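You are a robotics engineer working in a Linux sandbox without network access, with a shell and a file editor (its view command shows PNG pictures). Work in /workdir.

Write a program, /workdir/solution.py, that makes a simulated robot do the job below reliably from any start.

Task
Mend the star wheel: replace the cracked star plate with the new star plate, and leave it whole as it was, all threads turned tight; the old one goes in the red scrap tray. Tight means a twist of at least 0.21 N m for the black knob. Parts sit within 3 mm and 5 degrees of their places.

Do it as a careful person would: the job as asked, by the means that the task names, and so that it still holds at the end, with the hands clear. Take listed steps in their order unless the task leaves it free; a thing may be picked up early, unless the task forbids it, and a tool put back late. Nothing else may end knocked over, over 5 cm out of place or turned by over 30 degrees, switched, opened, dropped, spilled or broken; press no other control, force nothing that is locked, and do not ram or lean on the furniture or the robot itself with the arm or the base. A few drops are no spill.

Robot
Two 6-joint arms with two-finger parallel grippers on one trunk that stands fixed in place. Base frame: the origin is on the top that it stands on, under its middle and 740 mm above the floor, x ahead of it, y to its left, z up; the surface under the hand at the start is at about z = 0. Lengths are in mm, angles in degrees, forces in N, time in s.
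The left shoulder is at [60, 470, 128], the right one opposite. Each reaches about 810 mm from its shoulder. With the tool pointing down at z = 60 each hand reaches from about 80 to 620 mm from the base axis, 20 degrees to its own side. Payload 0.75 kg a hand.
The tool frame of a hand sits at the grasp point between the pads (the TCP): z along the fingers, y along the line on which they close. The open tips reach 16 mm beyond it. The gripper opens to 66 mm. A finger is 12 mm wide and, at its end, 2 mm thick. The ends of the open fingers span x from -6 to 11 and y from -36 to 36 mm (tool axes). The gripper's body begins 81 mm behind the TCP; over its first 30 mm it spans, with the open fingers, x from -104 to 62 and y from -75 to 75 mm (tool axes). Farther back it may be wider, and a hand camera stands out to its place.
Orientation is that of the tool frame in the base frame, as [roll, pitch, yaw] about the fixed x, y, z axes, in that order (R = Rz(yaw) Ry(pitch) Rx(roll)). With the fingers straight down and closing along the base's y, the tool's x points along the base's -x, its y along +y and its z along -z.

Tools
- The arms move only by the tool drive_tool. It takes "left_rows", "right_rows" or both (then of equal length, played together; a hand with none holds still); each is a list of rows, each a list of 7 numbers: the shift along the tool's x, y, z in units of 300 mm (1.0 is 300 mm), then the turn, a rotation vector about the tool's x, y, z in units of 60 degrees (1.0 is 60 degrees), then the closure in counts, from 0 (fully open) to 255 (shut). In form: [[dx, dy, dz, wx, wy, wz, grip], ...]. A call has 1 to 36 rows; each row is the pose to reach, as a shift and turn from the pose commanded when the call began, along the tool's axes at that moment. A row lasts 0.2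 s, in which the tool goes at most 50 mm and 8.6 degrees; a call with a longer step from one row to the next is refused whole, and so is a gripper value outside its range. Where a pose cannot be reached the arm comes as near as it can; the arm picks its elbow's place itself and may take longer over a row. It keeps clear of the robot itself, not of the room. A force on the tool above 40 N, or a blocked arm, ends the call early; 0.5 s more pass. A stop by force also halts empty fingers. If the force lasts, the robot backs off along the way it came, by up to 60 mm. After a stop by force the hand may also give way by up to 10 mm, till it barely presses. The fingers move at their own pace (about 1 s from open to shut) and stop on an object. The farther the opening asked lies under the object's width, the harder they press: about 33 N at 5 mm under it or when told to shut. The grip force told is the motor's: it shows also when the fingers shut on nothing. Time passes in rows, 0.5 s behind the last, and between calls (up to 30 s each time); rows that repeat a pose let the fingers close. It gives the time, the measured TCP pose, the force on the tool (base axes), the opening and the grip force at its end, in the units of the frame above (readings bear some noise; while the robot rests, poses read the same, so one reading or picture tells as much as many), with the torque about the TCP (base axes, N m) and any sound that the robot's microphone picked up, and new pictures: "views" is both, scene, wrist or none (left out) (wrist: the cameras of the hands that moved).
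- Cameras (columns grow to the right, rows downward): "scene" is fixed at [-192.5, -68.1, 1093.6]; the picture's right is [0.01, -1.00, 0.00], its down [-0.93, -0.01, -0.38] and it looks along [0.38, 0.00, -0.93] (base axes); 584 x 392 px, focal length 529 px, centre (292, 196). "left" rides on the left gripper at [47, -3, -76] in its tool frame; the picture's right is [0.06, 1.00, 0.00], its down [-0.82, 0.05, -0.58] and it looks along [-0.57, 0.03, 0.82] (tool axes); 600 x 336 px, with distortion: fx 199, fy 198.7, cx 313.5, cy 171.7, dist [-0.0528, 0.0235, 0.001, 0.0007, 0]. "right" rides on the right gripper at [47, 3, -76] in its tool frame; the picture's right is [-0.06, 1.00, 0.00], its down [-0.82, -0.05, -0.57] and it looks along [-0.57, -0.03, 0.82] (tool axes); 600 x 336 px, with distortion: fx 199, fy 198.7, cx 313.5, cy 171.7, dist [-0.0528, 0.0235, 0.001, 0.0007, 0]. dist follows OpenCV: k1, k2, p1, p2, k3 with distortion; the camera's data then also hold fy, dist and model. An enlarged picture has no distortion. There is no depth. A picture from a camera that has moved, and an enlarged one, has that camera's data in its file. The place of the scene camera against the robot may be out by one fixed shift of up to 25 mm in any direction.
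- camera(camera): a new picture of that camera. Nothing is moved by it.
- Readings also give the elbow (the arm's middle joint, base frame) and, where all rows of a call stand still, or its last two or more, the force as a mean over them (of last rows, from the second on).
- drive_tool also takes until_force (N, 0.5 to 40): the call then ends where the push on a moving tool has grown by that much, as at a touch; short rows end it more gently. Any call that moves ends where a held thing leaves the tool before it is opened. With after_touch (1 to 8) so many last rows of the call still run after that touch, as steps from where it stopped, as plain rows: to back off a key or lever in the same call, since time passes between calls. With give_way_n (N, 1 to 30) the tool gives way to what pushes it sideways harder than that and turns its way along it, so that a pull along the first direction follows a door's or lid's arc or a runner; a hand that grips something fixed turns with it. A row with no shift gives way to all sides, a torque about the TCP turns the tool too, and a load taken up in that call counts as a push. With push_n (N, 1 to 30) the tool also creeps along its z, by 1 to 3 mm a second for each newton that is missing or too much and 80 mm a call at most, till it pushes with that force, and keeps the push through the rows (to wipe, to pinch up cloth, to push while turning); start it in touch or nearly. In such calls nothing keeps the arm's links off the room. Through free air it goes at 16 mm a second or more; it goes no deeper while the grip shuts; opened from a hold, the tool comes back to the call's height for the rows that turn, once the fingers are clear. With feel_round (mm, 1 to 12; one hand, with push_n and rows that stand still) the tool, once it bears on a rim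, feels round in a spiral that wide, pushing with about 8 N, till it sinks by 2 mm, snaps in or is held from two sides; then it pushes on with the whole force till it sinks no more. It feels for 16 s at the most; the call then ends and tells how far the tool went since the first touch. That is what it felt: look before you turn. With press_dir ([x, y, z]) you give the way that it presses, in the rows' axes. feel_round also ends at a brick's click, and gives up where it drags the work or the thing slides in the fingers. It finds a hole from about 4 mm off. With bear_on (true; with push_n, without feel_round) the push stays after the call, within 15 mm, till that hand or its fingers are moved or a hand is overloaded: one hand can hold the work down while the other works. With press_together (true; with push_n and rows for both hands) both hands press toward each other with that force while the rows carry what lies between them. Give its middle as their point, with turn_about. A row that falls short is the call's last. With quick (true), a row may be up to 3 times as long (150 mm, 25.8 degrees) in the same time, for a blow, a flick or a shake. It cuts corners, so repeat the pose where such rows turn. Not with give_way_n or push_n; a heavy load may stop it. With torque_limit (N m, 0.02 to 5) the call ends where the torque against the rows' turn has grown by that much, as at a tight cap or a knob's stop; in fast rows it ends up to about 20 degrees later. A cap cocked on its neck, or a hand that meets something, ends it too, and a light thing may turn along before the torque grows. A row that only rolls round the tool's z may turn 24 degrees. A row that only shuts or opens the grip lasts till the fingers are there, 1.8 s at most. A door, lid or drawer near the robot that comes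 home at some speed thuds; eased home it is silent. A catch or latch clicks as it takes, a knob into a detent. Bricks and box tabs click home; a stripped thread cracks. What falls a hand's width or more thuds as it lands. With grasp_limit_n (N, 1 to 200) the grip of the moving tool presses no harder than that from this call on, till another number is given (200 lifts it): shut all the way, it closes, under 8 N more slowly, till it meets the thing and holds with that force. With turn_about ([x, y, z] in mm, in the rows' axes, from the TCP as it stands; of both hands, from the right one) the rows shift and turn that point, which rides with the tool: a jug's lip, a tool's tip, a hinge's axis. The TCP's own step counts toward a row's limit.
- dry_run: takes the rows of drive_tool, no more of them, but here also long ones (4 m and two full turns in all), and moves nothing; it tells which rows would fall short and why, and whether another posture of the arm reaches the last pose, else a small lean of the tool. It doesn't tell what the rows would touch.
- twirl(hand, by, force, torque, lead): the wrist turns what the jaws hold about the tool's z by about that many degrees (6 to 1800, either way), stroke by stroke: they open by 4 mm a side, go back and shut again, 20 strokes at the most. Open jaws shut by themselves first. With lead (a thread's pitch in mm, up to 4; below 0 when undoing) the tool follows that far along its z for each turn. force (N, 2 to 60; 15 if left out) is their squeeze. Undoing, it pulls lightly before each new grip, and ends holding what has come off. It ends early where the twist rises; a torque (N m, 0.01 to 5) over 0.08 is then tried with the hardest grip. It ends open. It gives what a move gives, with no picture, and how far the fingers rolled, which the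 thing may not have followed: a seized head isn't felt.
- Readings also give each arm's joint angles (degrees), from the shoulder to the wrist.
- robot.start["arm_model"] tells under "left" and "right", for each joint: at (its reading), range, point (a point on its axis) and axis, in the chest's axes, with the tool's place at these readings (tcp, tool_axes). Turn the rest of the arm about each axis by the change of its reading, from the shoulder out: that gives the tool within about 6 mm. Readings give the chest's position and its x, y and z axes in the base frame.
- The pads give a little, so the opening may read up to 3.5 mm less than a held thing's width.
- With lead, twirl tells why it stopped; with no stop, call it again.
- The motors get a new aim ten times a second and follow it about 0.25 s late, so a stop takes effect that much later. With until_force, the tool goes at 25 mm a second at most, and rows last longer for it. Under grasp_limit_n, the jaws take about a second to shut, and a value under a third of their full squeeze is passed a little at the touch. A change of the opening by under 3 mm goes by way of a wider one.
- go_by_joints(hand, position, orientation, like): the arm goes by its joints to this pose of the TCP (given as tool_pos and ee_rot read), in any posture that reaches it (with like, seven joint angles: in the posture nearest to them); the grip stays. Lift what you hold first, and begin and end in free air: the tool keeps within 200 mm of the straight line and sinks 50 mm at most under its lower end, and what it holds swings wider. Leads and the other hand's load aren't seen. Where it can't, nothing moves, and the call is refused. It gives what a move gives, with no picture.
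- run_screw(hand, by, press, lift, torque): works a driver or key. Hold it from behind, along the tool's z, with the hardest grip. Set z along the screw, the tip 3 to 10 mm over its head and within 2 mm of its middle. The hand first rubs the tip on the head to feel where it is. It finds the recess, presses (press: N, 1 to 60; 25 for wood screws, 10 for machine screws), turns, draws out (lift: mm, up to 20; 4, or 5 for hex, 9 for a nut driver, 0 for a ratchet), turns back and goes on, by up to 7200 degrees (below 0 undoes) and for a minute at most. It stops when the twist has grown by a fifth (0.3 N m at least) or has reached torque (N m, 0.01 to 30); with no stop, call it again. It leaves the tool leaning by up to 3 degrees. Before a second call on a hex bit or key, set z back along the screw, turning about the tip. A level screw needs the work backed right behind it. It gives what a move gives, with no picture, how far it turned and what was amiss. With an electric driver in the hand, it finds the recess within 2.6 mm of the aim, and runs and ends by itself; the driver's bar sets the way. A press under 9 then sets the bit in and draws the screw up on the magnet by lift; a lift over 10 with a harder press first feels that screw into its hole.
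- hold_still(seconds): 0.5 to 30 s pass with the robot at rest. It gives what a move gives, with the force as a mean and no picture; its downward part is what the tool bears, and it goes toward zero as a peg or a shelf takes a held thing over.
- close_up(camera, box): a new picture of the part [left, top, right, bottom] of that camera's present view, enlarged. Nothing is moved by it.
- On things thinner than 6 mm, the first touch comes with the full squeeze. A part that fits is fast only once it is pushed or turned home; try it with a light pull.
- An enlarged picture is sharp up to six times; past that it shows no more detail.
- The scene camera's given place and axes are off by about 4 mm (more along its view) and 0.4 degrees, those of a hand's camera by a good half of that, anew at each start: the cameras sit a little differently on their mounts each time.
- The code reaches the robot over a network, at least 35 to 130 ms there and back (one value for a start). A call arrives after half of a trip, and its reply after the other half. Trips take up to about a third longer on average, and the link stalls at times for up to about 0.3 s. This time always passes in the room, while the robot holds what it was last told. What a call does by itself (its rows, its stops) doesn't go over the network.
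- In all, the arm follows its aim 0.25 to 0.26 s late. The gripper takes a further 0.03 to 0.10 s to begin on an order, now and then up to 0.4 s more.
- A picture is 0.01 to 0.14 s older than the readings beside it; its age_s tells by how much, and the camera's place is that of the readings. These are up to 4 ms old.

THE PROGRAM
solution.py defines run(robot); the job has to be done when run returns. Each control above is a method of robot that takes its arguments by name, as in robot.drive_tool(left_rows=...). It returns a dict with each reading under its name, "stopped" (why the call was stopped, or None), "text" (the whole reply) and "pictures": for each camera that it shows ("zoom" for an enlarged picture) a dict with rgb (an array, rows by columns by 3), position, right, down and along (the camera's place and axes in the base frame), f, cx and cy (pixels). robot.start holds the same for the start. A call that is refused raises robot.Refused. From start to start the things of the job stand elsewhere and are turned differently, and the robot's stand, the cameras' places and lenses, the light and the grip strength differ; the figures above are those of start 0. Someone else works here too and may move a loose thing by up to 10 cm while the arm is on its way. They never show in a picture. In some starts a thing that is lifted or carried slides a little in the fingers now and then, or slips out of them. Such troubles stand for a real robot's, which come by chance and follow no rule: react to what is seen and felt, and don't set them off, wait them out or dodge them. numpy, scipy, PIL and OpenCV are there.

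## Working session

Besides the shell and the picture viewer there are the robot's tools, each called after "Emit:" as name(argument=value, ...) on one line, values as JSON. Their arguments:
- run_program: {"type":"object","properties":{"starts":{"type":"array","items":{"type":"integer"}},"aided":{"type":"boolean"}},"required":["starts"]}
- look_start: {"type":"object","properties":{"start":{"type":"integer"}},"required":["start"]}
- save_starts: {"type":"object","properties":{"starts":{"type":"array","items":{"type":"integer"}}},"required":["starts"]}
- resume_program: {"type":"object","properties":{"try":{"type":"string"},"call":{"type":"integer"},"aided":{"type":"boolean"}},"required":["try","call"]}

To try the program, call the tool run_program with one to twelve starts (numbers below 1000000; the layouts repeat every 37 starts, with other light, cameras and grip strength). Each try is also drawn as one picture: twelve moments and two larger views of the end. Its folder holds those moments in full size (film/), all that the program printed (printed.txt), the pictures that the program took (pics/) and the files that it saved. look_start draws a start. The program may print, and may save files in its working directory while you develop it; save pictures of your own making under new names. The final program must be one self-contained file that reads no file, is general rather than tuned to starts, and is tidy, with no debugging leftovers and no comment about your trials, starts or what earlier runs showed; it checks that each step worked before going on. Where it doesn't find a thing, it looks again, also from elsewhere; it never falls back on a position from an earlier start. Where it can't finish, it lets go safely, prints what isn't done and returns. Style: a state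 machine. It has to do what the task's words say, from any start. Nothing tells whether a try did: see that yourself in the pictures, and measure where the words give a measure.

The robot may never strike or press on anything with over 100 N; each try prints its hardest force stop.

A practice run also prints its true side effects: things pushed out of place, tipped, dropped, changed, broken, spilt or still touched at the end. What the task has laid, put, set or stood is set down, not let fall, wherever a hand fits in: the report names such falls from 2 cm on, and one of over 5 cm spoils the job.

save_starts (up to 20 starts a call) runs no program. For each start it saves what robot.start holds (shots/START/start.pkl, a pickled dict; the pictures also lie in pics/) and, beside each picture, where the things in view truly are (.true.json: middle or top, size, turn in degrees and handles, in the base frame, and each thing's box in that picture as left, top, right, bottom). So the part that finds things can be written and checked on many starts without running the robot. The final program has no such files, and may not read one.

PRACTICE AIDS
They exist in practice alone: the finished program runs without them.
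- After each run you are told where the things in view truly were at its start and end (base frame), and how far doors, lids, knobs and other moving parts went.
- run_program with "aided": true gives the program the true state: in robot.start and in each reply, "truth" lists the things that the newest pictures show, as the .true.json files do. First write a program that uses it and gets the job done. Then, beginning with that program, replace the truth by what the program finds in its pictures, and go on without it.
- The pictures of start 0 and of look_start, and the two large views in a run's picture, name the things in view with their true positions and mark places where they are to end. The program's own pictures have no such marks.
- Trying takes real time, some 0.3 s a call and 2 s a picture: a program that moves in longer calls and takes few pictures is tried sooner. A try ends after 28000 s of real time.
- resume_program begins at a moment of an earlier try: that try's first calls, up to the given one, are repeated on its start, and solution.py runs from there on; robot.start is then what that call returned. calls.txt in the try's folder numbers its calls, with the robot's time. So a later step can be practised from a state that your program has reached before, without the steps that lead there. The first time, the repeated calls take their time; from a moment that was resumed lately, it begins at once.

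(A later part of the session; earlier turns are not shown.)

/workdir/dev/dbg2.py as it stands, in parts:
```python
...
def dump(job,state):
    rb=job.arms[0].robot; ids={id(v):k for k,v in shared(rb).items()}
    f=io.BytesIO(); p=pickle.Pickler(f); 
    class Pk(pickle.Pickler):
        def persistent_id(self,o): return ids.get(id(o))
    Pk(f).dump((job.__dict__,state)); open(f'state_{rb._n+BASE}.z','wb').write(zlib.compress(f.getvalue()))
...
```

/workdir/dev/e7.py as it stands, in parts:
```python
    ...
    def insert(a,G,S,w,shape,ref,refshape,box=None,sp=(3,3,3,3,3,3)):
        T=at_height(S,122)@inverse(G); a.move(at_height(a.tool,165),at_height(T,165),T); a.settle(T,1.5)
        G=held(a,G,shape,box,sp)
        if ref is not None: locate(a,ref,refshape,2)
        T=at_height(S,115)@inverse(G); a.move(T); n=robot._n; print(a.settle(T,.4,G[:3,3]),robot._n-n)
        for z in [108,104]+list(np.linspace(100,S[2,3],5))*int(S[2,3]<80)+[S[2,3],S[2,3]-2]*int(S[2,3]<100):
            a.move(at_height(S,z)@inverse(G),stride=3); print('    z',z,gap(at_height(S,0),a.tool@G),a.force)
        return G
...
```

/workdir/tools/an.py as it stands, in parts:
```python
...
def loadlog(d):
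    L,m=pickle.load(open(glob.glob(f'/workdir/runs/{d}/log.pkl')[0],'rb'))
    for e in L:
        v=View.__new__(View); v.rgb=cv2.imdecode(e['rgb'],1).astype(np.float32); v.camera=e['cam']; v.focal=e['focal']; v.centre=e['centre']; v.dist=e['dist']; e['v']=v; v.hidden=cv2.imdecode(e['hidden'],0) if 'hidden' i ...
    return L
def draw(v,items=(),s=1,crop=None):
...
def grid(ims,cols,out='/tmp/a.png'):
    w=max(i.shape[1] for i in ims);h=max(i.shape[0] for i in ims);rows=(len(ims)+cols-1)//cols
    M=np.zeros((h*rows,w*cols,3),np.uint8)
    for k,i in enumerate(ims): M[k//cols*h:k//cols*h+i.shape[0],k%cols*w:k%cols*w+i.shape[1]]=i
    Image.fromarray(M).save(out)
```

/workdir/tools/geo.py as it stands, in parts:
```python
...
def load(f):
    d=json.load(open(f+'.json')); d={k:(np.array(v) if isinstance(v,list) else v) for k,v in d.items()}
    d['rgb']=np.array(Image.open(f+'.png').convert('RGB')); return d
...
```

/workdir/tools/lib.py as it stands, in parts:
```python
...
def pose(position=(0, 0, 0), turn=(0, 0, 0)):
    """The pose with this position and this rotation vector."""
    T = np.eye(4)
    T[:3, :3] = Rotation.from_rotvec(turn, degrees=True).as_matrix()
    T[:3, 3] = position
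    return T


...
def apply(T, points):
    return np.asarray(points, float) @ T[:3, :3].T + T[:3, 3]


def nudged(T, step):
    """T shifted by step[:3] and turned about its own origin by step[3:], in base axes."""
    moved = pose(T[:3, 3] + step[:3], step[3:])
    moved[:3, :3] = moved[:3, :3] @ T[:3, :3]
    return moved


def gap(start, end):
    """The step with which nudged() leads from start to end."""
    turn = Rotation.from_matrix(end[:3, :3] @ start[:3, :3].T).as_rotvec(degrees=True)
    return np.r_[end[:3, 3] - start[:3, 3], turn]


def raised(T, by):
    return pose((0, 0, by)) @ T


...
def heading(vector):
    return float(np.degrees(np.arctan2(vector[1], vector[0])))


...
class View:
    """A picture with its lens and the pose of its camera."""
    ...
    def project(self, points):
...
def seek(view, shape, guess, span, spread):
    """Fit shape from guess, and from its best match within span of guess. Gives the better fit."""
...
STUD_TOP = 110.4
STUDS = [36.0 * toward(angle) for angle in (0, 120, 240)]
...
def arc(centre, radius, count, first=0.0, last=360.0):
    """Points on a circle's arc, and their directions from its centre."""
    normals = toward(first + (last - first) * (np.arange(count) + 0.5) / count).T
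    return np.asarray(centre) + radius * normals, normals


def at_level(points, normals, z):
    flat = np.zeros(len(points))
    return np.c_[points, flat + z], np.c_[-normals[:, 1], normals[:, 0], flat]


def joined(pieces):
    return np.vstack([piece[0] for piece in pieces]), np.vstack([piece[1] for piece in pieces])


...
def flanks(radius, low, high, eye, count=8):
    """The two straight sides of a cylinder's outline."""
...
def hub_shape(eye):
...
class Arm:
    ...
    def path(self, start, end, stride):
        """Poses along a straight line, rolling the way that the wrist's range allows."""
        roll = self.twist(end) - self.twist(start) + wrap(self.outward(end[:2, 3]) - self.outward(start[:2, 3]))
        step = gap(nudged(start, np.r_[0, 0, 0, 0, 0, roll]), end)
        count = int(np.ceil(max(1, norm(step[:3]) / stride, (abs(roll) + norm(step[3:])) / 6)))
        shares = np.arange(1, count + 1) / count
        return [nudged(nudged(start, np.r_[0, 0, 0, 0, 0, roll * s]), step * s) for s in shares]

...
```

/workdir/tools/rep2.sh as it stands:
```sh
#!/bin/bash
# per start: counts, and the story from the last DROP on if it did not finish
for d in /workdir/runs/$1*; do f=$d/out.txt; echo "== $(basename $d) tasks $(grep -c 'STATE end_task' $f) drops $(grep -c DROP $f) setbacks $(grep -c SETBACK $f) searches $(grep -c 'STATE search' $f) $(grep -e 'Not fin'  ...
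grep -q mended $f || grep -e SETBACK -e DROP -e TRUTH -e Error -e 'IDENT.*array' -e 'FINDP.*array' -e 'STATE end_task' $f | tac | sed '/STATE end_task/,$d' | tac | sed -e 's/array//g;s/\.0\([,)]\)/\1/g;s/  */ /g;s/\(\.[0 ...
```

Emit:
run_program(starts=[38,39,41,42,44,46,48,52,56,58,59,60], aided=true)

```text
start 38: the program ran to its end; ended at 1782 s after 1306 calls; force stops 0; side effects: none; picture: runs/030_start38/film.png
truly, at the start (base frame, mm): new star plate middle [226.0, 215.0, 29.0], turned -92.0 degrees; blue star plate middle [175.0, 50.0, 97.0], turned -90.0 degrees; black knob middle [211.0, 50.0, 113.0], turned -90.0 degrees; black knob middle [157.0, 81.0, 113.0], turned -90.0 degrees; black knob middle [157.0, 19.0, 113.0], turned -90.0 degrees; cracked star plate middle [175.0, 50.0, 55.0], turned -90.0 degrees; red scrap tray top [205.0, -240.0, 4.0], turned 180.0 degrees; star wheel leaflet middle [483.0, 72.0, 133.0], turned -84.0 degrees; plate stand middle [226.0, 215.0, 12.0], turned -112.0 degrees; red scrap tray middle [205.0, -240.0, 14.0], turned -90.0 degrees
truly, at the end (base frame, mm): new star plate middle [175.0, 49.0, 55.0], turned -90.0 degrees; blue star plate middle [175.0, 49.0, 97.0], turned -90.0 degrees; black knob middle [211.0, 50.0, 113.0], turned -31.0 degrees; black knob middle [157.0, 81.0, 113.0], turned -48.0 degrees; black knob middle [157.0, 19.0, 113.0], turned -1.0 degrees; cracked star plate middle [203.0, -235.0, 9.0], turned -90.0 degrees; red scrap tray top [205.0, -240.0, 4.0], turned 180.0 degrees; paper towel roll middle [535.0, 580.0, 115.0], turned -90.0 degrees; red scrap tray middle [205.0, -240.0, 14.0], turned -90.0 degrees; masking tape middle [535.0, -450.0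, 13.0], turned -90.0 degrees; plate stand middle [226.0, 215.0, 12.0], turned -112.0 degrees

start 39: the program ran to its end; ended at 1487 s after 1143 calls; force stops 0; side effects: none; picture: runs/030_start39/film.png
truly, at the start (base frame, mm): new star plate middle [141.0, 220.0, 29.0], turned -88.0 degrees; blue star plate middle [175.0, 50.0, 97.0], turned -90.0 degrees; black knob middle [211.0, 50.0, 113.0], turned -90.0 degrees; black knob middle [157.0, 81.0, 113.0], turned -90.0 degrees; black knob middle [157.0, 19.0, 113.0], turned -90.0 degrees; cracked star plate middle [175.0, 50.0, 55.0], turned -90.0 degrees; red scrap tray top [205.0, -240.0, 4.0], turned -180.0 degrees; star wheel leaflet middle [454.0, -41.0, 133.0], turned -86.0 degrees; plate stand middle [141.0, 220.0, 12.0], turned -108.0 degrees; red scrap tray middle [205.0, -240.0, 14.0], turned -90.0 degrees
truly, at the end (base frame, mm): new star plate middle [176.0, 50.0, 55.0], turned -90.0 degrees; blue star plate middle [255.0, 378.0, 5.0], turned -121.0 degrees; spacer middle [211.0, 50.0, 76.0], turned -81.0 degrees; spacer middle [12.0, 116.0, 9.0], turned 72.0 degrees; black knob middle [433.0, 407.0, 11.0], turned -89.0 degrees; black knob middle [224.0, 550.0, 11.0], turned -103.0 degrees; black knob middle [297.0, 491.0, 11.0], turned -62.0 degrees; cracked star plate middle [205.0, -237.0, 9.0], turned -103.0 degrees; red scrap tray top [205.0, -240.0, 4.0], turned 180.0 degrees; paper towel roll middle [535.0, 580.0, 115.0], turned -90.0 degrees; masking tape middle [535.0, -450.0, 13.0], turned -90.0 degrees; red scrap tray middle [205.0, -240.0, 14.0], turned -90.0 degrees; plate stand middle [124.0, 225.0, 12.0], turned -106.0 degrees

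start 41: the program ran to its end; ended at 1842 s after 1383 calls; force stops 0; side effects: none; picture: runs/030_start41/film.png
truly, at the start (base frame, mm): new star plate middle [205.0, 241.0, 29.0], turned -47.0 degrees; blue star plate middle [175.0, 50.0, 97.0], turned -90.0 degrees; spacer middle [157.0, 81.0, 76.0], turned -90.0 degrees; spacer middle [157.0, 19.0, 76.0], turned -90.0 degrees; black knob middle [211.0, 50.0, 113.0], turned -90.0 degrees; black knob middle [157.0, 81.0, 113.0], turned -90.0 degrees; black knob middle [157.0, 19.0, 113.0], turned -90.0 degrees; cracked star plate middle [175.0, 50.0, 55.0], turned -90.0 degrees; red scrap tray top [205.0, -240.0, 4.0], turned 180.0 degrees; star wheel leaflet middle [481.0, -47.0, 133.0], turned -91.0 degrees; plate stand middle [205.0, 241.0, 12.0], turned -67.0 degrees; red scrap tray middle [205.0, -240.0, 14.0], turned -90.0 degrees
truly, at the end (base frame, mm): new star plate middle [176.0, 50.0, 55.0], turned 150.0 degrees; blue star plate middle [175.0, 50.0, 97.0], turned -90.0 degrees; spacer middle [158.0, 81.0, 76.0], turned -90.0 degrees; spacer middle [157.0, 19.0, 76.0], turned 113.0 degrees; black knob middle [211.0, 50.0, 113.0], turned -108.0 degrees; black knob middle [157.0, 81.0, 113.0], turned -41.0 degrees; black knob middle [157.0, 19.0, 113.0], turned 73.0 degrees; cracked star plate middle [207.0, -239.0, 9.0], turned -90.0 degrees; red scrap tray top [205.0, -240.0, 4.0], turned 180.0 degrees; masking tape middle [535.0, -450.0, 13.0], turned -90.0 degrees; red scrap tray middle [205.0, -240.0, 14.0], turned -90.0 degrees; plate stand middle [205.0, 241.0, 12.0], turned -67.0 degrees

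start 42: the program ran to its end; ended at 1508 s after 1093 calls; force stops 0; side effects: none; picture: runs/030_start42/film.png
truly, at the start (base frame, mm): new star plate middle [166.0, 215.0, 29.0], turned -95.0 degrees; blue star plate middle [175.0, 50.0, 97.0], turned -90.0 degrees; black knob middle [211.0, 50.0, 113.0], turned -90.0 degrees; black knob middle [157.0, 81.0, 113.0], turned -90.0 degrees; black knob middle [157.0, 19.0, 113.0], turned -90.0 degrees; cracked star plate middle [175.0, 50.0, 55.0], turned -90.0 degrees; red scrap tray top [205.0, -240.0, 4.0], turned 180.0 degrees; star wheel leaflet middle [488.0, 74.0, 133.0], turned -87.0 degrees; plate stand middle [166.0, 215.0, 12.0], turned -115.0 degrees; red scrap tray middle [205.0, -240.0, 14.0], turned -90.0 degrees
truly, at the end (base frame, mm): new star plate middle [175.0, 50.0, 55.0], turned -90.0 degrees; blue star plate middle [175.0, 49.0, 97.0], turned -90.0 degrees; black knob middle [211.0, 50.0, 113.0], turned -4.0 degrees; black knob middle [157.0, 81.0, 113.0], turned -2.0 degrees; black knob middle [157.0, 19.0, 113.0], turned -10.0 degrees; cracked star plate middle [207.0, -237.0, 9.0], turned -90.0 degrees; red scrap tray top [205.0, -240.0, 4.0], turned -180.0 degrees; masking tape middle [535.0, -450.0, 13.0], turned -90.0 degrees; red scrap tray middle [205.0, -240.0, 14.0], turned -90.0 degrees; plate stand middle [166.0, 215.0, 12.0], turned -115.0 degrees

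start 44: the program ran to its end; ended at 1696 s after 1179 calls; force stops 0; side effects: none; picture: runs/030_start44/film.png
truly, at the start (base frame, mm): new star plate middle [109.0, 277.0, 29.0], turned -83.0 degrees; blue star plate middle [175.0, 50.0, 97.0], turned -90.0 degrees; black knob middle [211.0, 50.0, 113.0], turned -90.0 degrees; black knob middle [157.0, 81.0, 113.0], turned -90.0 degrees; black knob middle [157.0, 19.0, 113.0], turned -90.0 degrees; cracked star plate middle [175.0, 50.0, 55.0], turned -90.0 degrees; red scrap tray top [205.0, -240.0, 4.0], turned 180.0 degrees; star wheel leaflet middle [425.0, 113.0, 133.0], turned -83.0 degrees; red scrap tray middle [205.0, -240.0, 14.0], turned -90.0 degrees; plate stand middle [109.0, 277.0, 12.0], turned -103.0 degrees; paper towel roll middle [535.0, 580.0, 115.0], turned -90.0 degrees
truly, at the end (base frame, mm): new star plate middle [175.0, 51.0, 55.0], turned 30.0 degrees; blue star plate middle [174.0, 50.0, 97.0], turned -90.0 degrees; spacer middle [157.0, 81.0, 76.0], turned -67.0 degrees; black knob middle [211.0, 50.0, 113.0], turned 5.0 degrees; black knob middle [157.0, 81.0, 113.0], turned 112.0 degrees; black knob middle [157.0, 19.0, 113.0], turned -68.0 degrees; cracked star plate middle [203.0, -243.0, 9.0], turned -89.0 degrees; red scrap tray top [205.0, -240.0, 4.0], turned 180.0 degrees; paper towel roll middle [535.0, 580.0, 115.0], turned -90.0 degrees; red scrap tray middle [205.0, -240.0, 14.0], turned -90.0 degrees; plate stand middle [109.0, 277.0, 12.0], turned -103.0 degrees; masking tape middle [535.0, -450.0, 13.0], turned -90.0 degrees; star wheel leaflet middle [434.0, 97.0, 133.0], turned -84.0 degrees

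start 46: the program ran to its end; ended at 2018 s after 1873 calls; force stops 0; side effects: none; picture: runs/030_start46/film.png
truly, at the start (base frame, mm): new star plate middle [190.0, 224.0, 29.0], turned -42.0 degrees; blue star plate middle [175.0, 50.0, 97.0], turned -90.0 degrees; black knob middle [211.0, 50.0, 113.0], turned -90.0 degrees; black knob middle [157.0, 81.0, 113.0], turned -90.0 degrees; black knob middle [157.0, 19.0, 113.0], turned -90.0 degrees; cracked star plate middle [175.0, 50.0, 55.0], turned -90.0 degrees; red scrap tray top [205.0, -240.0, 4.0], turned 180.0 degrees; star wheel leaflet middle [469.0, -1.0, 133.0], turned -99.0 degrees; plate stand middle [190.0, 224.0, 12.0], turned -62.0 degrees; red scrap tray middle [205.0, -240.0, 14.0], turned -90.0 degrees
truly, at the end (base frame, mm): new star plate middle [234.0, 191.0, 27.0], turned -30.0 degrees; blue star plate middle [264.0, 391.0, 5.0], turned 16.0 degrees; spacer middle [277.0, 558.0, 16.0], turned -7.0 degrees; spacer middle [315.0, 283.0, 16.0], turned 3.0 degrees; spacer middle [344.0, 482.0, 16.0], turned -5.0 degrees; black knob middle [243.0, 510.0, 11.0], turned -121.0 degrees; black knob middle [225.0, 560.0, 11.0], turned -87.0 degrees; black knob middle [297.0, 506.0, 11.0], turned -117.0 degrees; cracked star plate middle [207.0, -240.0, 9.0], turned -90.0 degrees; red scrap tray top [205.0, -240.0, 4.0], turned 180.0 degrees; paper towel roll middle [535.0, 580.0, 115.0], turned -90.0 degrees; red scrap tray middle [205.0, -240.0, 14.0], turned -90.0 degrees; masking tape middle [535.0, -450.0, 13.0], turned -90.0 degrees; plate stand middle [190.0, 223.0, 12.0], turned -62.0 degrees

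start 48: the program ran to its end; ended at 1281 s after 1038 calls; force stops 1, the hardest at 45 N; side effects: none; picture: runs/030_start48/film.png
truly, at the start (base frame, mm): new star plate middle [121.0, 266.0, 29.0], turned -50.0 degrees; blue star plate middle [175.0, 50.0, 97.0], turned -90.0 degrees; black knob middle [211.0, 50.0, 113.0], turned -90.0 degrees; black knob middle [157.0, 81.0, 113.0], turned -90.0 degrees; black knob middle [157.0, 19.0, 113.0], turned -90.0 degrees; cracked star plate middle [175.0, 50.0, 55.0], turned -90.0 degrees; red scrap tray top [205.0, -240.0, 4.0], turned 180.0 degrees; star wheel leaflet middle [434.0, -8.0, 133.0], turned -93.0 degrees; plate stand middle [121.0, 266.0, 12.0], turned -70.0 degrees; red scrap tray middle [205.0, -240.0, 14.0], turned -90.0 degrees
truly, at the end (base frame, mm): new star plate middle [176.0, 49.0, 55.0], turned 30.0 degrees; blue star plate middle [270.0, 419.0, 5.0], turned 31.0 degrees; spacer middle [211.0, 50.0, 76.0], turned -127.0 degrees; spacer middle [157.0, 81.0, 76.0], turned -92.0 degrees; spacer middle [368.0, 351.0, 16.0], turned -14.0 degrees; black knob middle [436.0, 338.0, 11.0], turned 54.0 degrees; black knob middle [220.0, 565.0, 11.0], turned -89.0 degrees; black knob middle [266.0, 280.0, 11.0], turned 154.0 degrees; cracked star plate middle [205.0, -237.0, 9.0], turned -150.0 degrees; red scrap tray top [205.0, -240.0, 4.0], turned 180.0 degrees; paper towel roll middle [535.0, 580.0, 115.0], turned -90.0 degrees; red scrap tray middle [205.0, -240.0, 14.0], turned -90.0 degrees; masking tape middle [535.0, -450.0, 13.0], turned -90.0 degrees; plate stand middle [121.0, 266.0, 12.0], turned -70.0 degrees

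start 52: the program ran to its end; ended at 1282 s after 1134 calls; force stops 3, the hardest at 42 N; side effects: none; picture: runs/030_start52/film.png
truly, at the start (base frame, mm): new star plate middle [189.0, 272.0, 29.0], turned -96.0 degrees; blue star plate middle [125.0, 100.0, 97.0], turned -90.0 degrees; black knob middle [161.0, 100.0, 113.0], turned -90.0 degrees; black knob middle [107.0, 131.0, 113.0], turned -90.0 degrees; black knob middle [107.0, 69.0, 113.0], turned -90.0 degrees; cracked star plate middle [125.0, 100.0, 55.0], turned -90.0 degrees; red scrap tray top [155.0, -190.0, 4.0], turned -180.0 degrees; plate stand middle [189.0, 272.0, 12.0], turned -116.0 degrees; masking tape middle [485.0, -400.0, 13.0], turned -90.0 degrees; star wheel leaflet middle [447.0, 29.0, 133.0], turned -97.0 degrees; paper towel roll middle [485.0, 630.0, 115.0], turned -90.0 degrees; parts bin middle [445.0, -770.0, 63.0], turned -90.0 degrees; red scrap tray middle [155.0, -190.0, 14.0], turned -90.0 degrees
truly, at the end (base frame, mm): new star plate middle [189.0, 272.0, 29.0], turned -96.0 degrees; blue star plate middle [400.0, 500.0, 5.0], turned -29.0 degrees; spacer middle [120.0, 206.0, 9.0], turned 81.0 degrees; spacer middle [373.0, 398.0, 16.0], turned 45.0 degrees; spacer middle [245.0, 432.0, 16.0], turned -129.0 degrees; black knob middle [219.0, 567.0, 11.0], turned -88.0 degrees; black knob middle [310.0, 347.0, 11.0], turned -133.0 degrees; black knob middle [269.0, 579.0, 11.0], turned 29.0 degrees; cracked star plate middle [125.0, 99.0, 55.0], turned -90.0 degrees; red scrap tray top [155.0, -190.0, 4.0], turned -180.0 degrees; paper towel roll middle [485.0, 630.0, 115.0], turned -90.0 degrees; masking tape middle [485.0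, -400.0, 13.0], turned -90.0 degrees; plate stand middle [189.0, 272.0, 12.0], turned -116.0 degrees; red scrap tray middle [155.0, -190.0, 14.0], turned -90.0 degrees; parts bin middle [445.0, -770.0, 63.0], turned -90.0 degrees

start 56: the program ran to its end; ended at 1509 s after 1088 calls; force stops 0; side effects: none; picture: runs/030_start56/film.png
truly, at the start (base frame, mm): new star plate middle [226.0, 247.0, 29.0], turned -73.0 degrees; blue star plate middle [175.0, 100.0, 97.0], turned -90.0 degrees; black knob middle [211.0, 100.0, 113.0], turned -90.0 degrees; black knob middle [157.0, 131.0, 113.0], turned -90.0 degrees; black knob middle [157.0, 69.0, 113.0], turned -90.0 degrees; cracked star plate middle [175.0, 100.0, 55.0], turned -90.0 degrees; red scrap tray top [205.0, -190.0, 4.0], turned -180.0 degrees; star wheel leaflet middle [481.0, 204.0, 133.0], turned -97.0 degrees; plate stand middle [226.0, 247.0, 12.0], turned -93.0 degrees; paper towel roll middle [535.0, 630.0, 115.0], turned -90.0 degrees; masking tape middle [535.0, -400.0, 13.0], turned -90.0 degrees; red scrap tray middle [205.0, -190.0, 14.0], turned -90.0 degrees
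truly, at the end (base frame, mm): new star plate middle [176.0, 100.0, 55.0], turned -90.0 degrees; blue star plate middle [175.0, 99.0, 97.0], turned -90.0 degrees; black knob middle [211.0, 100.0, 113.0], turned 12.0 degrees; black knob middle [157.0, 131.0, 113.0], turned 13.0 degrees; black knob middle [157.0, 69.0, 113.0], turned -51.0 degrees; cracked star plate middle [205.0, -187.0, 9.0], turned -91.0 degrees; red scrap tray top [205.0, -190.0, 4.0], turned -180.0 degrees; paper towel roll middle [535.0, 630.0, 115.0], turned -90.0 degrees; plate stand middle [224.0, 248.0, 12.0], turned -93.0 degrees; masking tape middle [535.0, -400.0, 13.0], turned -90.0 degrees; star wheel leaflet middle [481.0, 204.0, 133.0], turned -97.0 degrees; red scrap tray middle [205.0, -190.0, 14.0], turned -90.0 degrees; parts bin middle [495.0, -770.0, 63.0], turned -90.0 degrees

start 58: the program ran to its end; ended at 1339 s after 985 calls; force stops 0; side effects: none; picture: runs/030_start58/film.png
truly, at the start (base frame, mm): new star plate middle [60.0, 258.0, 29.0], turned -108.0 degrees; blue star plate middle [125.0, 100.0, 97.0], turned -90.0 degrees; black knob middle [161.0, 100.0, 113.0], turned -90.0 degrees; black knob middle [107.0, 131.0, 113.0], turned -90.0 degrees; black knob middle [107.0, 69.0, 113.0], turned -90.0 degrees; cracked star plate middle [125.0, 100.0, 55.0], turned -90.0 degrees; red scrap tray top [155.0, -190.0, 4.0], turned -180.0 degrees; masking tape middle [485.0, -400.0, 13.0], turned -90.0 degrees; star wheel leaflet middle [428.0, 70.0, 133.0], turned -87.0 degrees; paper towel roll middle [485.0, 630.0, 115.0], turned -90.0 degrees; plate stand middle [60.0, 258.0, 12.0], turned -128.0 degrees; parts bin middle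 [445.0, -770.0, 63.0], turned -90.0 degrees; red scrap tray middle [155.0, -190.0, 14.0], turned -90.0 degrees
truly, at the end (base frame, mm): new star plate middle [126.0, 100.0, 55.0], turned 30.0 degrees; blue star plate middle [126.0, 100.0, 97.0], turned -90.0 degrees; black knob middle [161.0, 100.0, 113.0], turned -16.0 degrees; black knob middle [107.0, 131.0, 113.0], turned -12.0 degrees; black knob middle [107.0, 69.0, 113.0], turned -18.0 degrees; cracked star plate middle [156.0, -188.0, 9.0], turned -135.0 degrees; red scrap tray top [155.0, -190.0, 4.0], turned -180.0 degrees; paper towel roll middle [485.0, 630.0, 115.0], turned -90.0 degrees; masking tape middle [485.0, -400.0, 13.0], turned -90.0 degrees; plate stand middle [60.0, 258.0, 12.0], turned -128.0 degrees; red scrap tray middle [155.0, -190.0, 14.0], turned -90.0 degrees; parts bin middle [445.0, -770.0, 63.0], turned -90.0 degrees

start 59: the program ran to its end; ended at 1556 s after 1221 calls; force stops 0; side effects: none; picture: runs/030_start59/film.png
truly, at the start (base frame, mm): new star plate middle [135.0, 273.0, 29.0], turned -77.0 degrees; blue star plate middle [175.0, 50.0, 97.0], turned -90.0 degrees; black knob middle [211.0, 50.0, 113.0], turned -90.0 degrees; black knob middle [157.0, 81.0, 113.0], turned -90.0 degrees; black knob middle [157.0, 19.0, 113.0], turned -90.0 degrees; cracked star plate middle [175.0, 50.0, 55.0], turned -90.0 degrees; red scrap tray top [205.0, -240.0, 4.0], turned 180.0 degrees; star wheel leaflet middle [471.0, -3.0, 133.0], turned -102.0 degrees; red scrap tray middle [205.0, -240.0, 14.0], turned -90.0 degrees; plate stand middle [135.0, 273.0, 12.0], turned -97.0 degrees; paper towel roll middle [535.0, 580.0, 115.0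], turned -90.0 degrees
truly, at the end (base frame, mm): new star plate middle [176.0, 50.0, 55.0], turned 30.0 degrees; blue star plate middle [176.0, 50.0, 97.0], turned -90.0 degrees; black knob middle [211.0, 50.0, 113.0], turned -29.0 degrees; black knob middle [157.0, 81.0, 113.0], turned -5.0 degrees; black knob middle [157.0, 19.0, 113.0], turned -11.0 degrees; cracked star plate middle [207.0, -241.0, 9.0], turned -151.0 degrees; red scrap tray top [205.0, -240.0, 4.0], turned 180.0 degrees; paper towel roll middle [535.0, 580.0, 115.0], turned -90.0 degrees; masking tape middle [535.0, -450.0, 13.0], turned -90.0 degrees; plate stand middle [135.0, 273.0, 12.0], turned -97.0 degrees; red scrap tray middle [205.0, -240.0, 14.0], turned -90.0 degrees

start 60: the program ran to its end; ended at 1476 s after 1129 calls; force stops 0; side effects: none; picture: runs/030_start60/film.png
truly, at the start (base frame, mm): new star plate middle [190.0, 212.0, 29.0], turned -106.0 degrees; blue star plate middle [175.0, 50.0, 97.0], turned -90.0 degrees; black knob middle [211.0, 50.0, 113.0], turned -90.0 degrees; black knob middle [157.0, 81.0, 113.0], turned -90.0 degrees; black knob middle [157.0, 19.0, 113.0], turned -90.0 degrees; cracked star plate middle [175.0, 50.0, 55.0], turned -90.0 degrees; red scrap tray top [205.0, -240.0, 4.0], turned 180.0 degrees; star wheel leaflet middle [486.0, 126.0, 133.0], turned -85.0 degrees; plate stand middle [190.0, 212.0, 12.0], turned -126.0 degrees; red scrap tray middle [205.0, -240.0, 14.0], turned -90.0 degrees
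truly, at the end (base frame, mm): new star plate middle [175.0, 49.0, 55.0], turned 150.0 degrees; blue star plate middle [176.0, 50.0, 97.0], turned -90.0 degrees; black knob middle [211.0, 50.0, 113.0], turned -26.0 degrees; black knob middle [157.0, 81.0, 113.0], turned -7.0 degrees; black knob middle [157.0, 19.0, 113.0], turned -5.0 degrees; cracked star plate middle [206.0, -236.0, 9.0], turned -91.0 degrees; red scrap tray top [205.0, -240.0, 4.0], turned 180.0 degrees; red scrap tray middle [205.0, -240.0, 14.0], turned -90.0 degrees; masking tape middle [535.0, -450.0, 13.0], turned -90.0 degrees; plate stand middle [190.0, 213.0, 12.0], turned -126.0 degrees; star wheel leaflet middle [486.0, 126.0, 133.0], turned -85.0 degrees
```

```bash
cd /workdir; tools/rep2.sh 030 13 125
```

```text
== 030_start38 tasks 17 drops 6 setbacks 7 searches 7 The star wheel is mended, and the cracked plate is in the sc
== 030_start39 tasks 10 drops 6 setbacks 7 searches 8 Not finished: the spacer is nowhere to be seen. Left to do: 
 DROP spacer to the wheel row 18 of 24
SETBACK 821 the held thing left the tool ['mount', 'travel', 'move']
 TRUTH spacer {(12, 116, 9): 90} last [156.2 87.2 138.5 ]
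 IDENT 270 [212. 66. 59.9] (([207.4, 51.2, 73.8]), 0) 0.7
 IDENT 491 [426. 268. 0.] (([425.7, 283.3, 15.2]), 0) 0.5
== 030_start41 tasks 17 drops 11 setbacks 11 searches 11 The star wheel is mended, and the cracked plate is in the sc
== 030_start42 tasks 17 drops 3 setbacks 3 searches 3 The star wheel is mended, and the cracked plate is in the sc
== 030_start44 tasks 17 drops 5 setbacks 5 searches 5 The star wheel is mended, and the cracked plate is in the sc
== 030_start46 tasks 8 drops 4 setbacks 14 searches 16 Not finished: the new plate does not go onto the studs. Left
 DROP new plate to the wheel row 3 of 6
SETBACK 593 the held thing left the tool ['lift', 'move', 'follow']
 TRUTH new plate {(190, 224, 29): 0} last [190.4 223.9 55.1]
 FINDP 180 [190. 224.] (([195.8, 223.8, 28.1]), 1) 0.4
SETBACK 670 the new plate does not go onto the studs ['mount']
 TRUTH new plate {(199, 216, 29): 0} last [195.9 223.8 29. ]
 FINDP 196 [196. 224.] (([211.3, 212.9, 23.6]), 2) 0.4
SETBACK 759 the new plate does not go onto the studs ['mount']
SETBACK 822 the new plate does not go onto the studs ['mount']
SETBACK 883 the new plate does not go onto the studs ['mount']
 TRUTH new plate {(217, 204, 29): 0} last [211.5 212.9 29. ]
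 FINDP 234 [212. 212.] (([229.0, 199.6, 24.2]), 2) 0.4
SETBACK 973 the new plate does not go onto the studs ['mount']
== 030_start48 tasks 10 drops 5 setbacks 6 searches 7 Not finished: the spacer is nowhere to be seen. Left to do: 
 DROP spacer to the wheel row 0 of 2
SETBACK 750 the held thing left the tool ['mount', 'settle', 'play']
 TRUTH spacer {(157, 81, 76): 0} last [155.6 77.8 131.0]
 IDENT 410 [374. 332. 0.] (([365.0, 351.5, 5.8]), 1) 0.5
== 030_start52 tasks 6 drops 2 setbacks 7 searches 8 Not finished: the spacer is nowhere to be seen. Left to do: 
 DROP spacer to the table row 5 of 28
SETBACK 459 the held thing left the tool ['lay', 'set_down', 'travel']
 TRUTH spacer {(120, 206, 9): 90} last [183.8 362.1 158.2 ]
 IDENT 184 [362. 418. 0.] (([374.4, 407.1, 10.5]), 1) 1.7
 IDENT 212 [360. 420. 0.] (([369.9, 407.9, 9.5]), 1) 0.6
 IDENT 221 [126. 206. 0.] (([122.2, 206.6, 9.4]), 89) 0.4
SETBACK 580  passed its limit at 40 ['pick', 'settle', 'play']
 TRUTH spacer {(120, 206, 9): 90} last [114.3 201.7 9.2]
 IDENT 277 [118. 200. 0.] (([121.6, 206.7, 8.6]), 91) 0.5
SETBACK 657  passed its limit at 42 ['pick', 'settle', 'play']
 TRUTH spacer {(120, 206, 9): 90} last [114.3 201.6 9.1]
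 IDENT 323 [116. 204. 0.] (([121.5, 206.9 , 9.4 ]), 89) 0.5
SETBACK 719  changed by as much as w ['pick', 'move', 'follow']
== 030_start56 tasks 17 drops 5 setbacks 6 searches 7 The star wheel is mended, and the cracked plate is in the sc
== 030_start58 tasks 17 drops 3 setbacks 3 searches 4 The star wheel is mended, and the cracked plate is in the sc
== 030_start59 tasks 17 drops 5 setbacks 5 searches 6 The star wheel is mended, and the cracked plate is in the sc
== 030_start60 tasks 17 drops 6 setbacks 6 searches 5 The star wheel is mended, and the cracked plate is in the sc
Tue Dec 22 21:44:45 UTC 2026
```

```bash
cd /workdir && awk '/SETBACK 593/{f=1} f{print} /SETBACK 670/{exit}' runs/030_start46/out.txt | grep -v '!!' | grep -B1 -e seek -e STATE | grep -v '^--' | cut -c1-135 | head -56; grep hub_shape runs/030_start46/out.txt | cut -c1-120; grep 'sight_wheel shape' runs/030_start46/out.txt | tail -5 | cut -c1-120
```

```text
SETBACK 593 the held thing left the tool ['lift', 'move', 'follow']
STATE recover 593 new plate to the wheel  
      . 597 798.8 l [171.81 282.62 131.28] tw -13 ln 1.9 w 51.6 F [-0.9, -1.9, -4.3] 0.01
STATE search 597 new plate to the wheel  
    FINDP 180 [190. 224.] (array([195.89, 223.83,  28.16]), 1) 0.4
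STATE begin_task 602 new plate to the wheel  
STATE take 602 new plate to the wheel  
      . 603 803.6 l [181.8  242.13 306.23] tw 0 ln 0.3 w 52.0 F [-1.1, 2.5, -3.7] -0.05
STATE pick 603 new plate to the wheel  (array([195.89, 223.83,  28.16]), 1, 'hold', 0)
      . 604 806.2 l [146.17 101.79 151.32] tw 17 ln 0.3 w 52.0 F [0.7, -0.6, 2.1] -0.02
    seek 181 sight_wheel hub_shape 0.76 [-0.24  0.35  0.26  1.35  1.28 -0.01] -> [177.93  49.68   0.26] 1.9
      . 606 809.5 l [174.42 280.14  99.09] tw -13 ln 0.5 w 52.0 F [0.5, -1.0, 2.7] 0.05
    seek 182 sight_part shape 0.75 [-4.8   4.35 -5.57 -1.57 -1.47 -0.59] -> [191.13 228.22  17.59] 2.2
      . 608 811.0 l [171.23 286.86  52.24] tw -14 ln 2.1 w 52.0 F [0.5, -0.8, 3.1] 0.03
    seek 183 sight_part shape 0.76 [-3.86  0.79  1.71 -0.01  0.1  -0.29] -> [187.28 229.01  19.3 ] 2.1
      . 615 816.4 l [169.37 287.44  36.11] tw -14 ln 2.0 w 38.2 F [-1.4, 1.3, 2.1] -0.03
STATE lift 615 new plate to the wheel  
      . 616 818.6 l [168.18 288.73  64.58] tw -14 ln 2.0 w 38.2 F [-0.1, -0.8, -3.9] 0.0
    seek 185 sight_load shape 0.95 [ 0.48  0.41 -0.58 -0.06  0.24  0.3 ] -> [-60.16  -0.22  17.85] 0.2
STATE mount 617 new plate to the wheel  
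      . 618 822.0 l [207.32 100.48 142.26] tw -52 ln 0.6 w 37.9 F [0.2, -0.3, 0.8] 0.01
    seek 186 sight_load shape 0.96 [ 0.12  0.03  0.39 -0.2   0.51 -0.07] -> [-60.04  -0.19  18.25] 0.7
      . 629 832.0 l [209.92 101.32 125.91] tw -52 ln 0.7 w 37.7 F [-0.4, 0.9, 12.1] -0.05
    seek 187 sight_load shape 0.93 [-0.34  0.16 -1.19 -0.07 -1.15 -0.17] -> [-60.38  -0.03  17.06] 0.7
      . 633 835.3 l [208.8  101.36 142.45] tw -52 ln 0.6 w 37.6 F [0.9, -1.2, -3.3] 0.01
    seek 188 sight_load shape 0.94 [-0.07 -0.01 -0.04 -0.05 -0.09 -0.02] -> [-60.44  -0.04  17.02] 0.8
      . 643 844.7 l [208.65  98.4  126.88] tw -52 ln 0.2 w 37.6 F [0.0, 0.6, 8.5] -0.01
    seek 189 sight_load shape 0.96 [-0.    0.04  0.42  0.06  0.4  -0.02] -> [-60.44   0.    17.45] 0.5
      . 646 847.1 l [209.6  101.84 142.38] tw -52 ln 0.6 w 37.6 F [0.3, -0.6, -5.7] 0.02
    seek 190 sight_load shape 0.92 [-0.01  0.    0.06 -0.05  0.01 -0.05] -> [-60.45   0.01  17.51] 0.6
      . 650 850.4 l [208.54 100.23 126.58] tw -52 ln 0.3 w 37.5 F [0.8, -0.8, 12.2] -0.03
    seek 191 sight_load shape 0.97 [-0.04 -0.    0.11  0.03  0.    0.02] -> [-60.49   0.01  17.62] 0.5
      . 653 852.8 l [208.59 102.27 142.12] tw -52 ln 0.9 w 37.5 F [0.3, -0.9, -4.4] -0.01
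    seek 192 sight_load shape 0.94 [ 0.03  0.05 -0.11 -0.04  0.02  0.02] -> [-60.46   0.05  17.5 ] 0.6
      . 658 857.0 l [209.73 100.08 126.98] tw -52 ln 0.2 w 37.5 F [0.2, -0.1, 9.5] -0.07
    seek 193 sight_load shape 0.98 [-0.05  0.04  0.2   0.    0.04 -0.04] -> [-60.51   0.09  17.71] 0.5
      . 661 859.5 l [208.49 102.47 142.64] tw -52 ln 0.5 w 37.5 F [0.3, -2.8, -3.4] 0.02
    seek 194 sight_load shape 0.94 [-0.05 -0.04  0.03 -0.07 -0.06  0.01] -> [-60.55   0.05  17.74] 0.6
      . 668 865.6 l [208.73 100.01 126.77] tw -52 ln 0.2 w 37.5 F [0.1, -1.0, 12.3] -0.02
    seek 195 sight_load shape 0.99 [ 0.04  0.03 -0.05  0.02  0.09  0.01] -> [-60.52   0.08  17.69] 0.6
    seek 176 sight_wheel hub_shape 0.77 [-0.77 -0.73  0.11  0.2   0.36 -0.15] -> [177.4   48.59   0.11] 0.4
    seek 181 sight_wheel hub_shape 0.76 [-0.24  0.35  0.26  1.35  1.28 -0.01] -> [177.93  49.68   0.26] 1.9
    seek 197 sight_wheel hub_shape 0.78 [ 0.45  0.18 -0.37  0.39 -0.11 -0.01] -> [178.62  49.5   -0.37] 0.4
    seek 235 sight_wheel hub_shape 0.76 [ 0.28 -0.27  0.08 -0.46  0.12  0.05] -> [178.45  49.05   0.08] 0.5
    seek 273 sight_wheel hub_shape 0.79 [-0.    0.18 -0.41  0.62 -0.15 -0.01] -> [178.17  49.5   -0.41] 0.6
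    seek 286 sight_wheel hub_shape 0.78 [-0.22  0.22 -0.01  0.46 -0.15  0.07] -> [177.95  49.55  -0.01] 0.5
    seek 301 sight_wheel hub_shape 0.79 [ 0.26 -0.24  0.26 -0.16 -0.11  0.14] -> [178.43  49.08   0.26] 0.2
    seek 316 sight_wheel hub_shape 0.71 [-0.24 -0.18  0.1  -0.34  0.28 -0.03] -> [177.92  49.15   0.1 ] 0.4
    seek 333 sight_wheel hub_shape 0.76 [-0.09 -0.09 -0.3  -0.93 -0.02 -0.23] -> [178.07  49.23  -0.3 ] 0.9
    seek 350 sight_wheel hub_shape 0.78 [ 0.18  0.37 -0.09  1.11 -0.21  0.13] -> [178.35  49.69  -0.09] 1.1
    seek 377 sight_wheel hub_shape 0.75 [ 0.05 -0.33  0.19  0.28  0.04  0.01] -> [178.21  48.99   0.19] 0.3
    seek 399 sight_wheel hub_shape 0.77 [-0.12  0.05 -0.19 -0.3   0.3   0.02] -> [178.05  49.38  -0.19] 0.4
    seek 416 sight_wheel hub_shape 0.74 [-0.04  0.45 -0.05 -0.   -0.36 -0.06] -> [178.12  49.77  -0.05] 0.4
    seek 142 sight_wheel shape 0.9 [-0.37  0.31 -0.   -0.08 -0.1   0.02] -> [177.79  49.63  50.  ] 0.1
    seek 148 sight_wheel shape 0.93 [ 0.1   0.17 -0.17  0.28  0.11  0.04] -> [178.27  49.49  49.83] 0.3
    seek 150 sight_wheel shape 0.92 [-0.25  0.66  0.05 -0.05  0.09 -0.03] -> [177.92  49.98  50.05] 0.1
    seek 162 sight_wheel shape 0.92 [-0.6  -0.42  0.17  0.03  0.11  0.  ] -> [177.57  48.91  50.17] 0.1
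    seek 164 sight_wheel shape 0.89 [ 0.04  0.07  0.26 -0.01 -0.04  0.08] -> [178.21  49.39  50.26] 0.0
```

```bash
cd /workdir && cat > /tmp/t.py <<'EOF'
import sys; sys.path.insert(0,'/workdir/tools')
from an import *
ims=[]
for d,ks in (('030_start46',(176,181)),('029_start54',None),('028_start23',None)):
    L=loadlog(d); S=pickle.load(open(f'/workdir/runs/{d}/log.pkl','rb'))[1]
    for s in S:
        if s[1]=='sight_wheel' and s[2]=='hub_shape' and (ks is None or s[0] in ks):
            v=L[s[0]]['v']; v.camera=s[3]; c=v.project(apply(s[7],(0,0,60)))
            ims.append(draw(v,[(hub_shape,s[7]),apply(s[7],[(*p,STUD_TOP) for p in STUDS])],3.5,(c[0]-95,c[1]-75,c[0]+95,c[1]+85)))
grid(ims,2)
EOF
python3 /tmp/t.py
```

```text
(no output)
```

View /tmp/a.png

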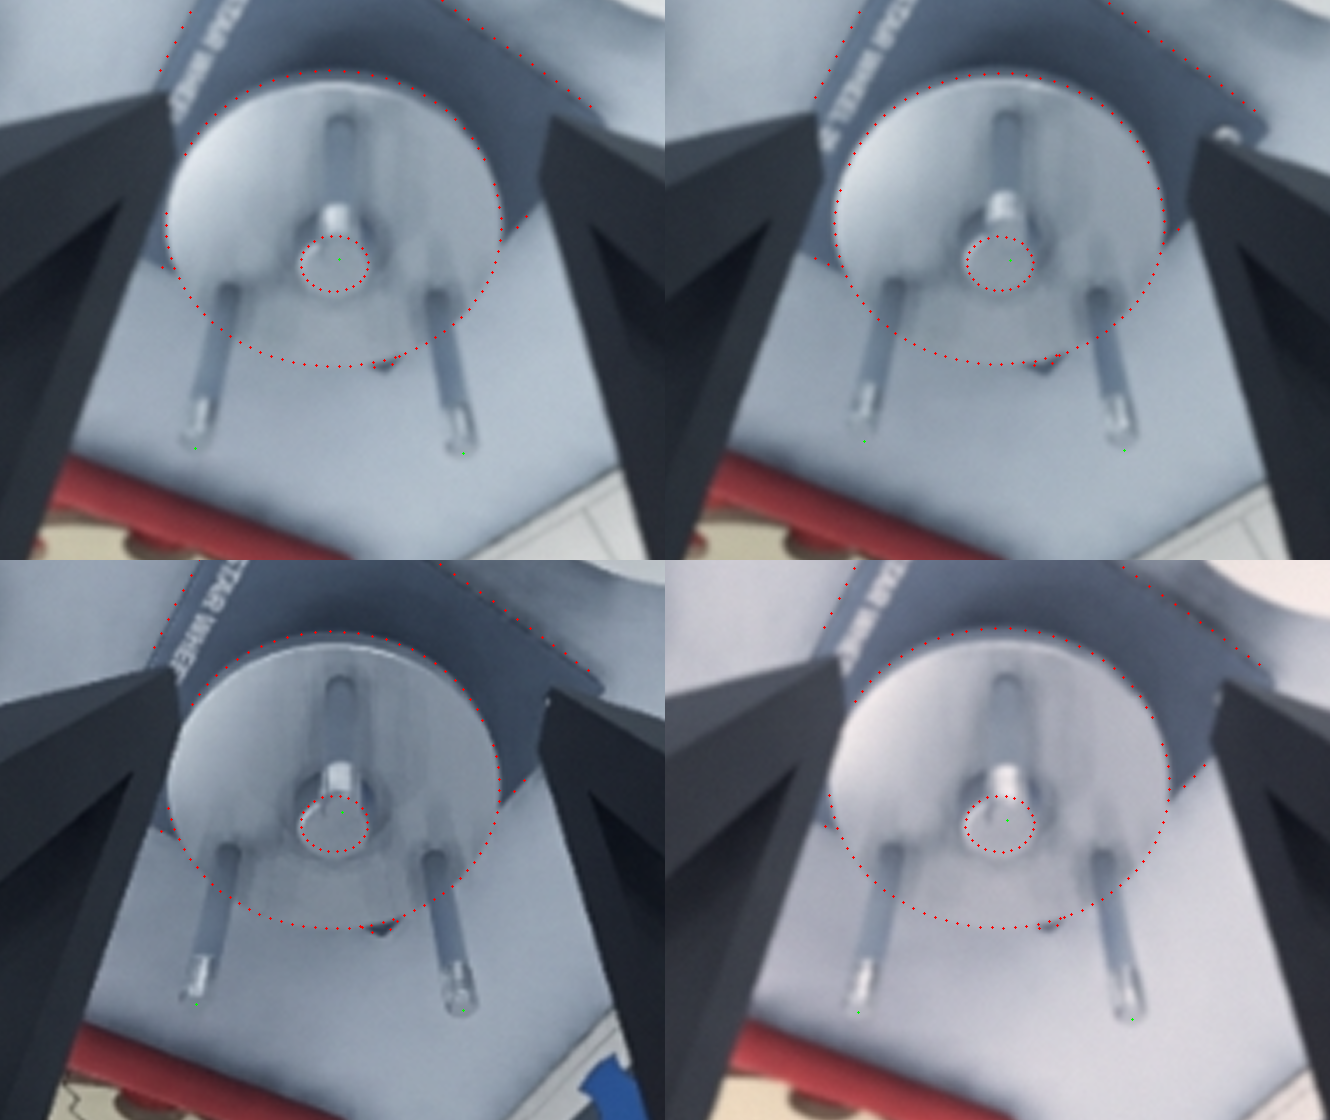

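```bash
cd /workdir && cat > tools/hubset.py <<'EOF'
import sys; sys.path.insert(0,'/workdir/tools')
from an import *
D=[]
for p in sorted(glob.glob('/workdir/runs/0[23][089]_*')):
    d=p.split('/')[-1]
    L,S=pickle.load(open(p+'/log.pkl','rb'))
    for s in S:
        if s[1]=='sight_wheel' and s[2]=='hub_shape':
            e=L[s[0]]; v=View.__new__(View); v.rgb=cv2.imdecode(e['rgb'],1); v.camera=s[3]; v.focal=e['focal']; v.centre=e['centre']; v.dist=e['dist']; v.hidden=cv2.imdecode(e['hidden'],0)
            D.append((d,s[0],v.__dict__,s[4],s[7],e['tool']))
pickle.dump(D,open('/tmp/hub.pkl','wb')); print(len(D))
EOF
python3 tools/hubset.py; cat > /tmp/t.py <<'EOF'
import sys; sys.path.insert(0,'/workdir/tools')
from an import *
D=pickle.load(open('/tmp/hub.pkl','rb'))
def mk(d):
    v=View.__new__(View); v.__dict__=dict(d); v.rgb=v.rgb.astype(np.float32); return v
def studs(eye,n=14,tip=10,foot=0):
    pieces=[]
    for st in STUDS:
        e=eye-(*st,0); c=np.array([*st,0])
        ps=flanks(4,54,106,e,n)
        h=heading(-e)
        if tip: ps.append(at_level(*arc((0,0),3,tip,h-70,h+70),STUD_TOP))
        if foot: ps.append(at_level(*arc((0,0),4,foot,h+110,h+250),50))
        pieces+=[(p+c,t) for p,t in ps]
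    return pieces
def h2(eye): return joined([hub_shape(eye)]+studs(eye))
def h3(eye): return joined([hub_shape(eye)]+studs(eye,tip=0))
if __name__=='__main__':
  rng=np.random.default_rng(0)
  for name,sh in (('old',hub_shape),('studs',h2),('flanks',h3)):
    R=[];B=[];SH=[]
    for d,k,vd,g,T,tool in D:
        if d=='030_start46' and k>176: continue
        v=mk(vd); out=[]
        for i in range(5):
            st=np.r_[rng.normal(0,1.2,3),rng.normal(0,0.7,3)]*(i>0)
            g2=nudged(raised(g,150),st)@pose((0,0,-150))
            T2,s=seek(v,sh,g2,4,(6,6,6,2,2,2)); x=gap(raised(g,110),T2@pose((0,0,110))); Rm=tool[:3,:3].T; out.append(np.r_[Rm@x[:3],Rm@x[3:]]); SH.append(s)
        out=np.array(out); R.append(np.abs(out-out[0]).max(0)); B.append(out[0])
    R=np.array(R);B=np.array(B)
    print(name,len(B),'share',np.percentile(SH,[0,5,50]),'\n  scatter med',np.median(R,0),'max',R.max(0),'\n  bias',B.mean(0),'sd',B.std(0),'max',np.abs(B).max(0))
EOF
python3 /tmp/t.py; cp /tmp/t.py tools/hubtest.py
```

```text
65
old 53 share [0.69 0.73 0.81] 
  scatter med [0.11 0.19 0.05 0.13 0.08 0.05] max [5.91 0.8  1.29 0.53 3.24 1.59] 
  bias [-0.04  0.05  0.04  0.16  0.02  0.07] sd [0.35 0.42 0.46 0.13 0.11 0.1 ] max [0.94 1.16 1.22 0.47 0.38 0.35]
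studs 53 share [0.73 0.75 0.82] 
  scatter med [0.08 0.03 0.03 0.03 0.06 0.02] max [0.24 0.09 0.09 0.09 0.16 0.07] 
  bias [ 0.03 -0.16  0.24  0.02 -0.06  0.01] sd [0.35 0.41 0.45 0.13 0.12 0.11] max [0.81 1.19 1.28 0.3  0.37 0.34]
flanks 53 share [0.74 0.76 0.83] 
  scatter med [0.11 0.03 0.04 0.03 0.08 0.03] max [0.51 0.11 0.15 0.1  0.34 0.08] 
  bias [-0.08 -0.15  0.06  0.01  0.05  0.03] sd [0.35 0.4  0.47 0.12 0.11 0.11] max [0.95 1.1  1.23 0.27 0.35 0.35]
```

```bash
cd /workdir && cat > /tmp/t2.py <<'EOF'
import sys; sys.path.insert(0,'/workdir/tools')
from hubtest import *
ims=[]
for d,k,vd,g,T,tool in D:
    if d=='030_start46':
        v=mk(vd); T2,s=seek(v,h2,g,4,(6,6,6,2,2,2)); print(k,round(s,2),gap(T@pose((0,0,110)),T2@pose((0,0,110))))
        if k in (181,316):
            c=v.project(apply(T2,(0,0,60))); ims.append(draw(v,[(h2,T2)],4.5,(c[0]-75,c[1]-65,c[0]+75,c[1]+75)))
grid(ims,2)
EOF
python3 /tmp/t2.py; grep -A1 'STATE mount.*new' runs/030_start46/out.txt | grep -o 'tw -*[0-9]*' | tr '\n' ' '
```

```text
176 0.78 [-0.08  0.22 -0.6  -0.23 -0.09  0.07]
181 0.75 [-2.68  2.84 -0.38 -1.72 -1.61  0.34]
197 0.78 [-2.48  3.22 -0.46 -1.98 -1.52  0.4 ]
235 0.77 [-2.78  2.54 -0.57 -1.56 -1.68  0.35]
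273 0.77 [-2.67  3.52 -0.23 -2.12 -1.63  0.33]
286 0.78 [-2.33  4.31 -0.44 -2.68 -1.39  0.24]
301 0.79 [-2.07  3.93 -0.58 -2.59 -1.2   0.08]
316 0.75 [-2.64  3.41 -0.66 -2.28 -1.51  0.07]
333 0.74 [-2.34  2.16 -0.59 -1.32 -1.44  0.32]
350 0.76 [-2.28  3.73 -0.46 -2.33 -1.34  0.19]
377 0.75 [-2.13  4.1  -0.48 -2.67 -1.23  0.15]
399 0.79 [-2.68  3.62 -0.41 -2.33 -1.54  0.11]
416 0.78 [-2.11  3.67 -0.46 -2.34 -1.21  0.1 ]
tw -52 tw -52 tw -52 tw -52 tw -53 tw -52 tw -52 tw -53 tw -52 tw -53 tw -53 tw -52 tw -53 tw -52 tw -52 tw -52 tw -52 tw -53 
```

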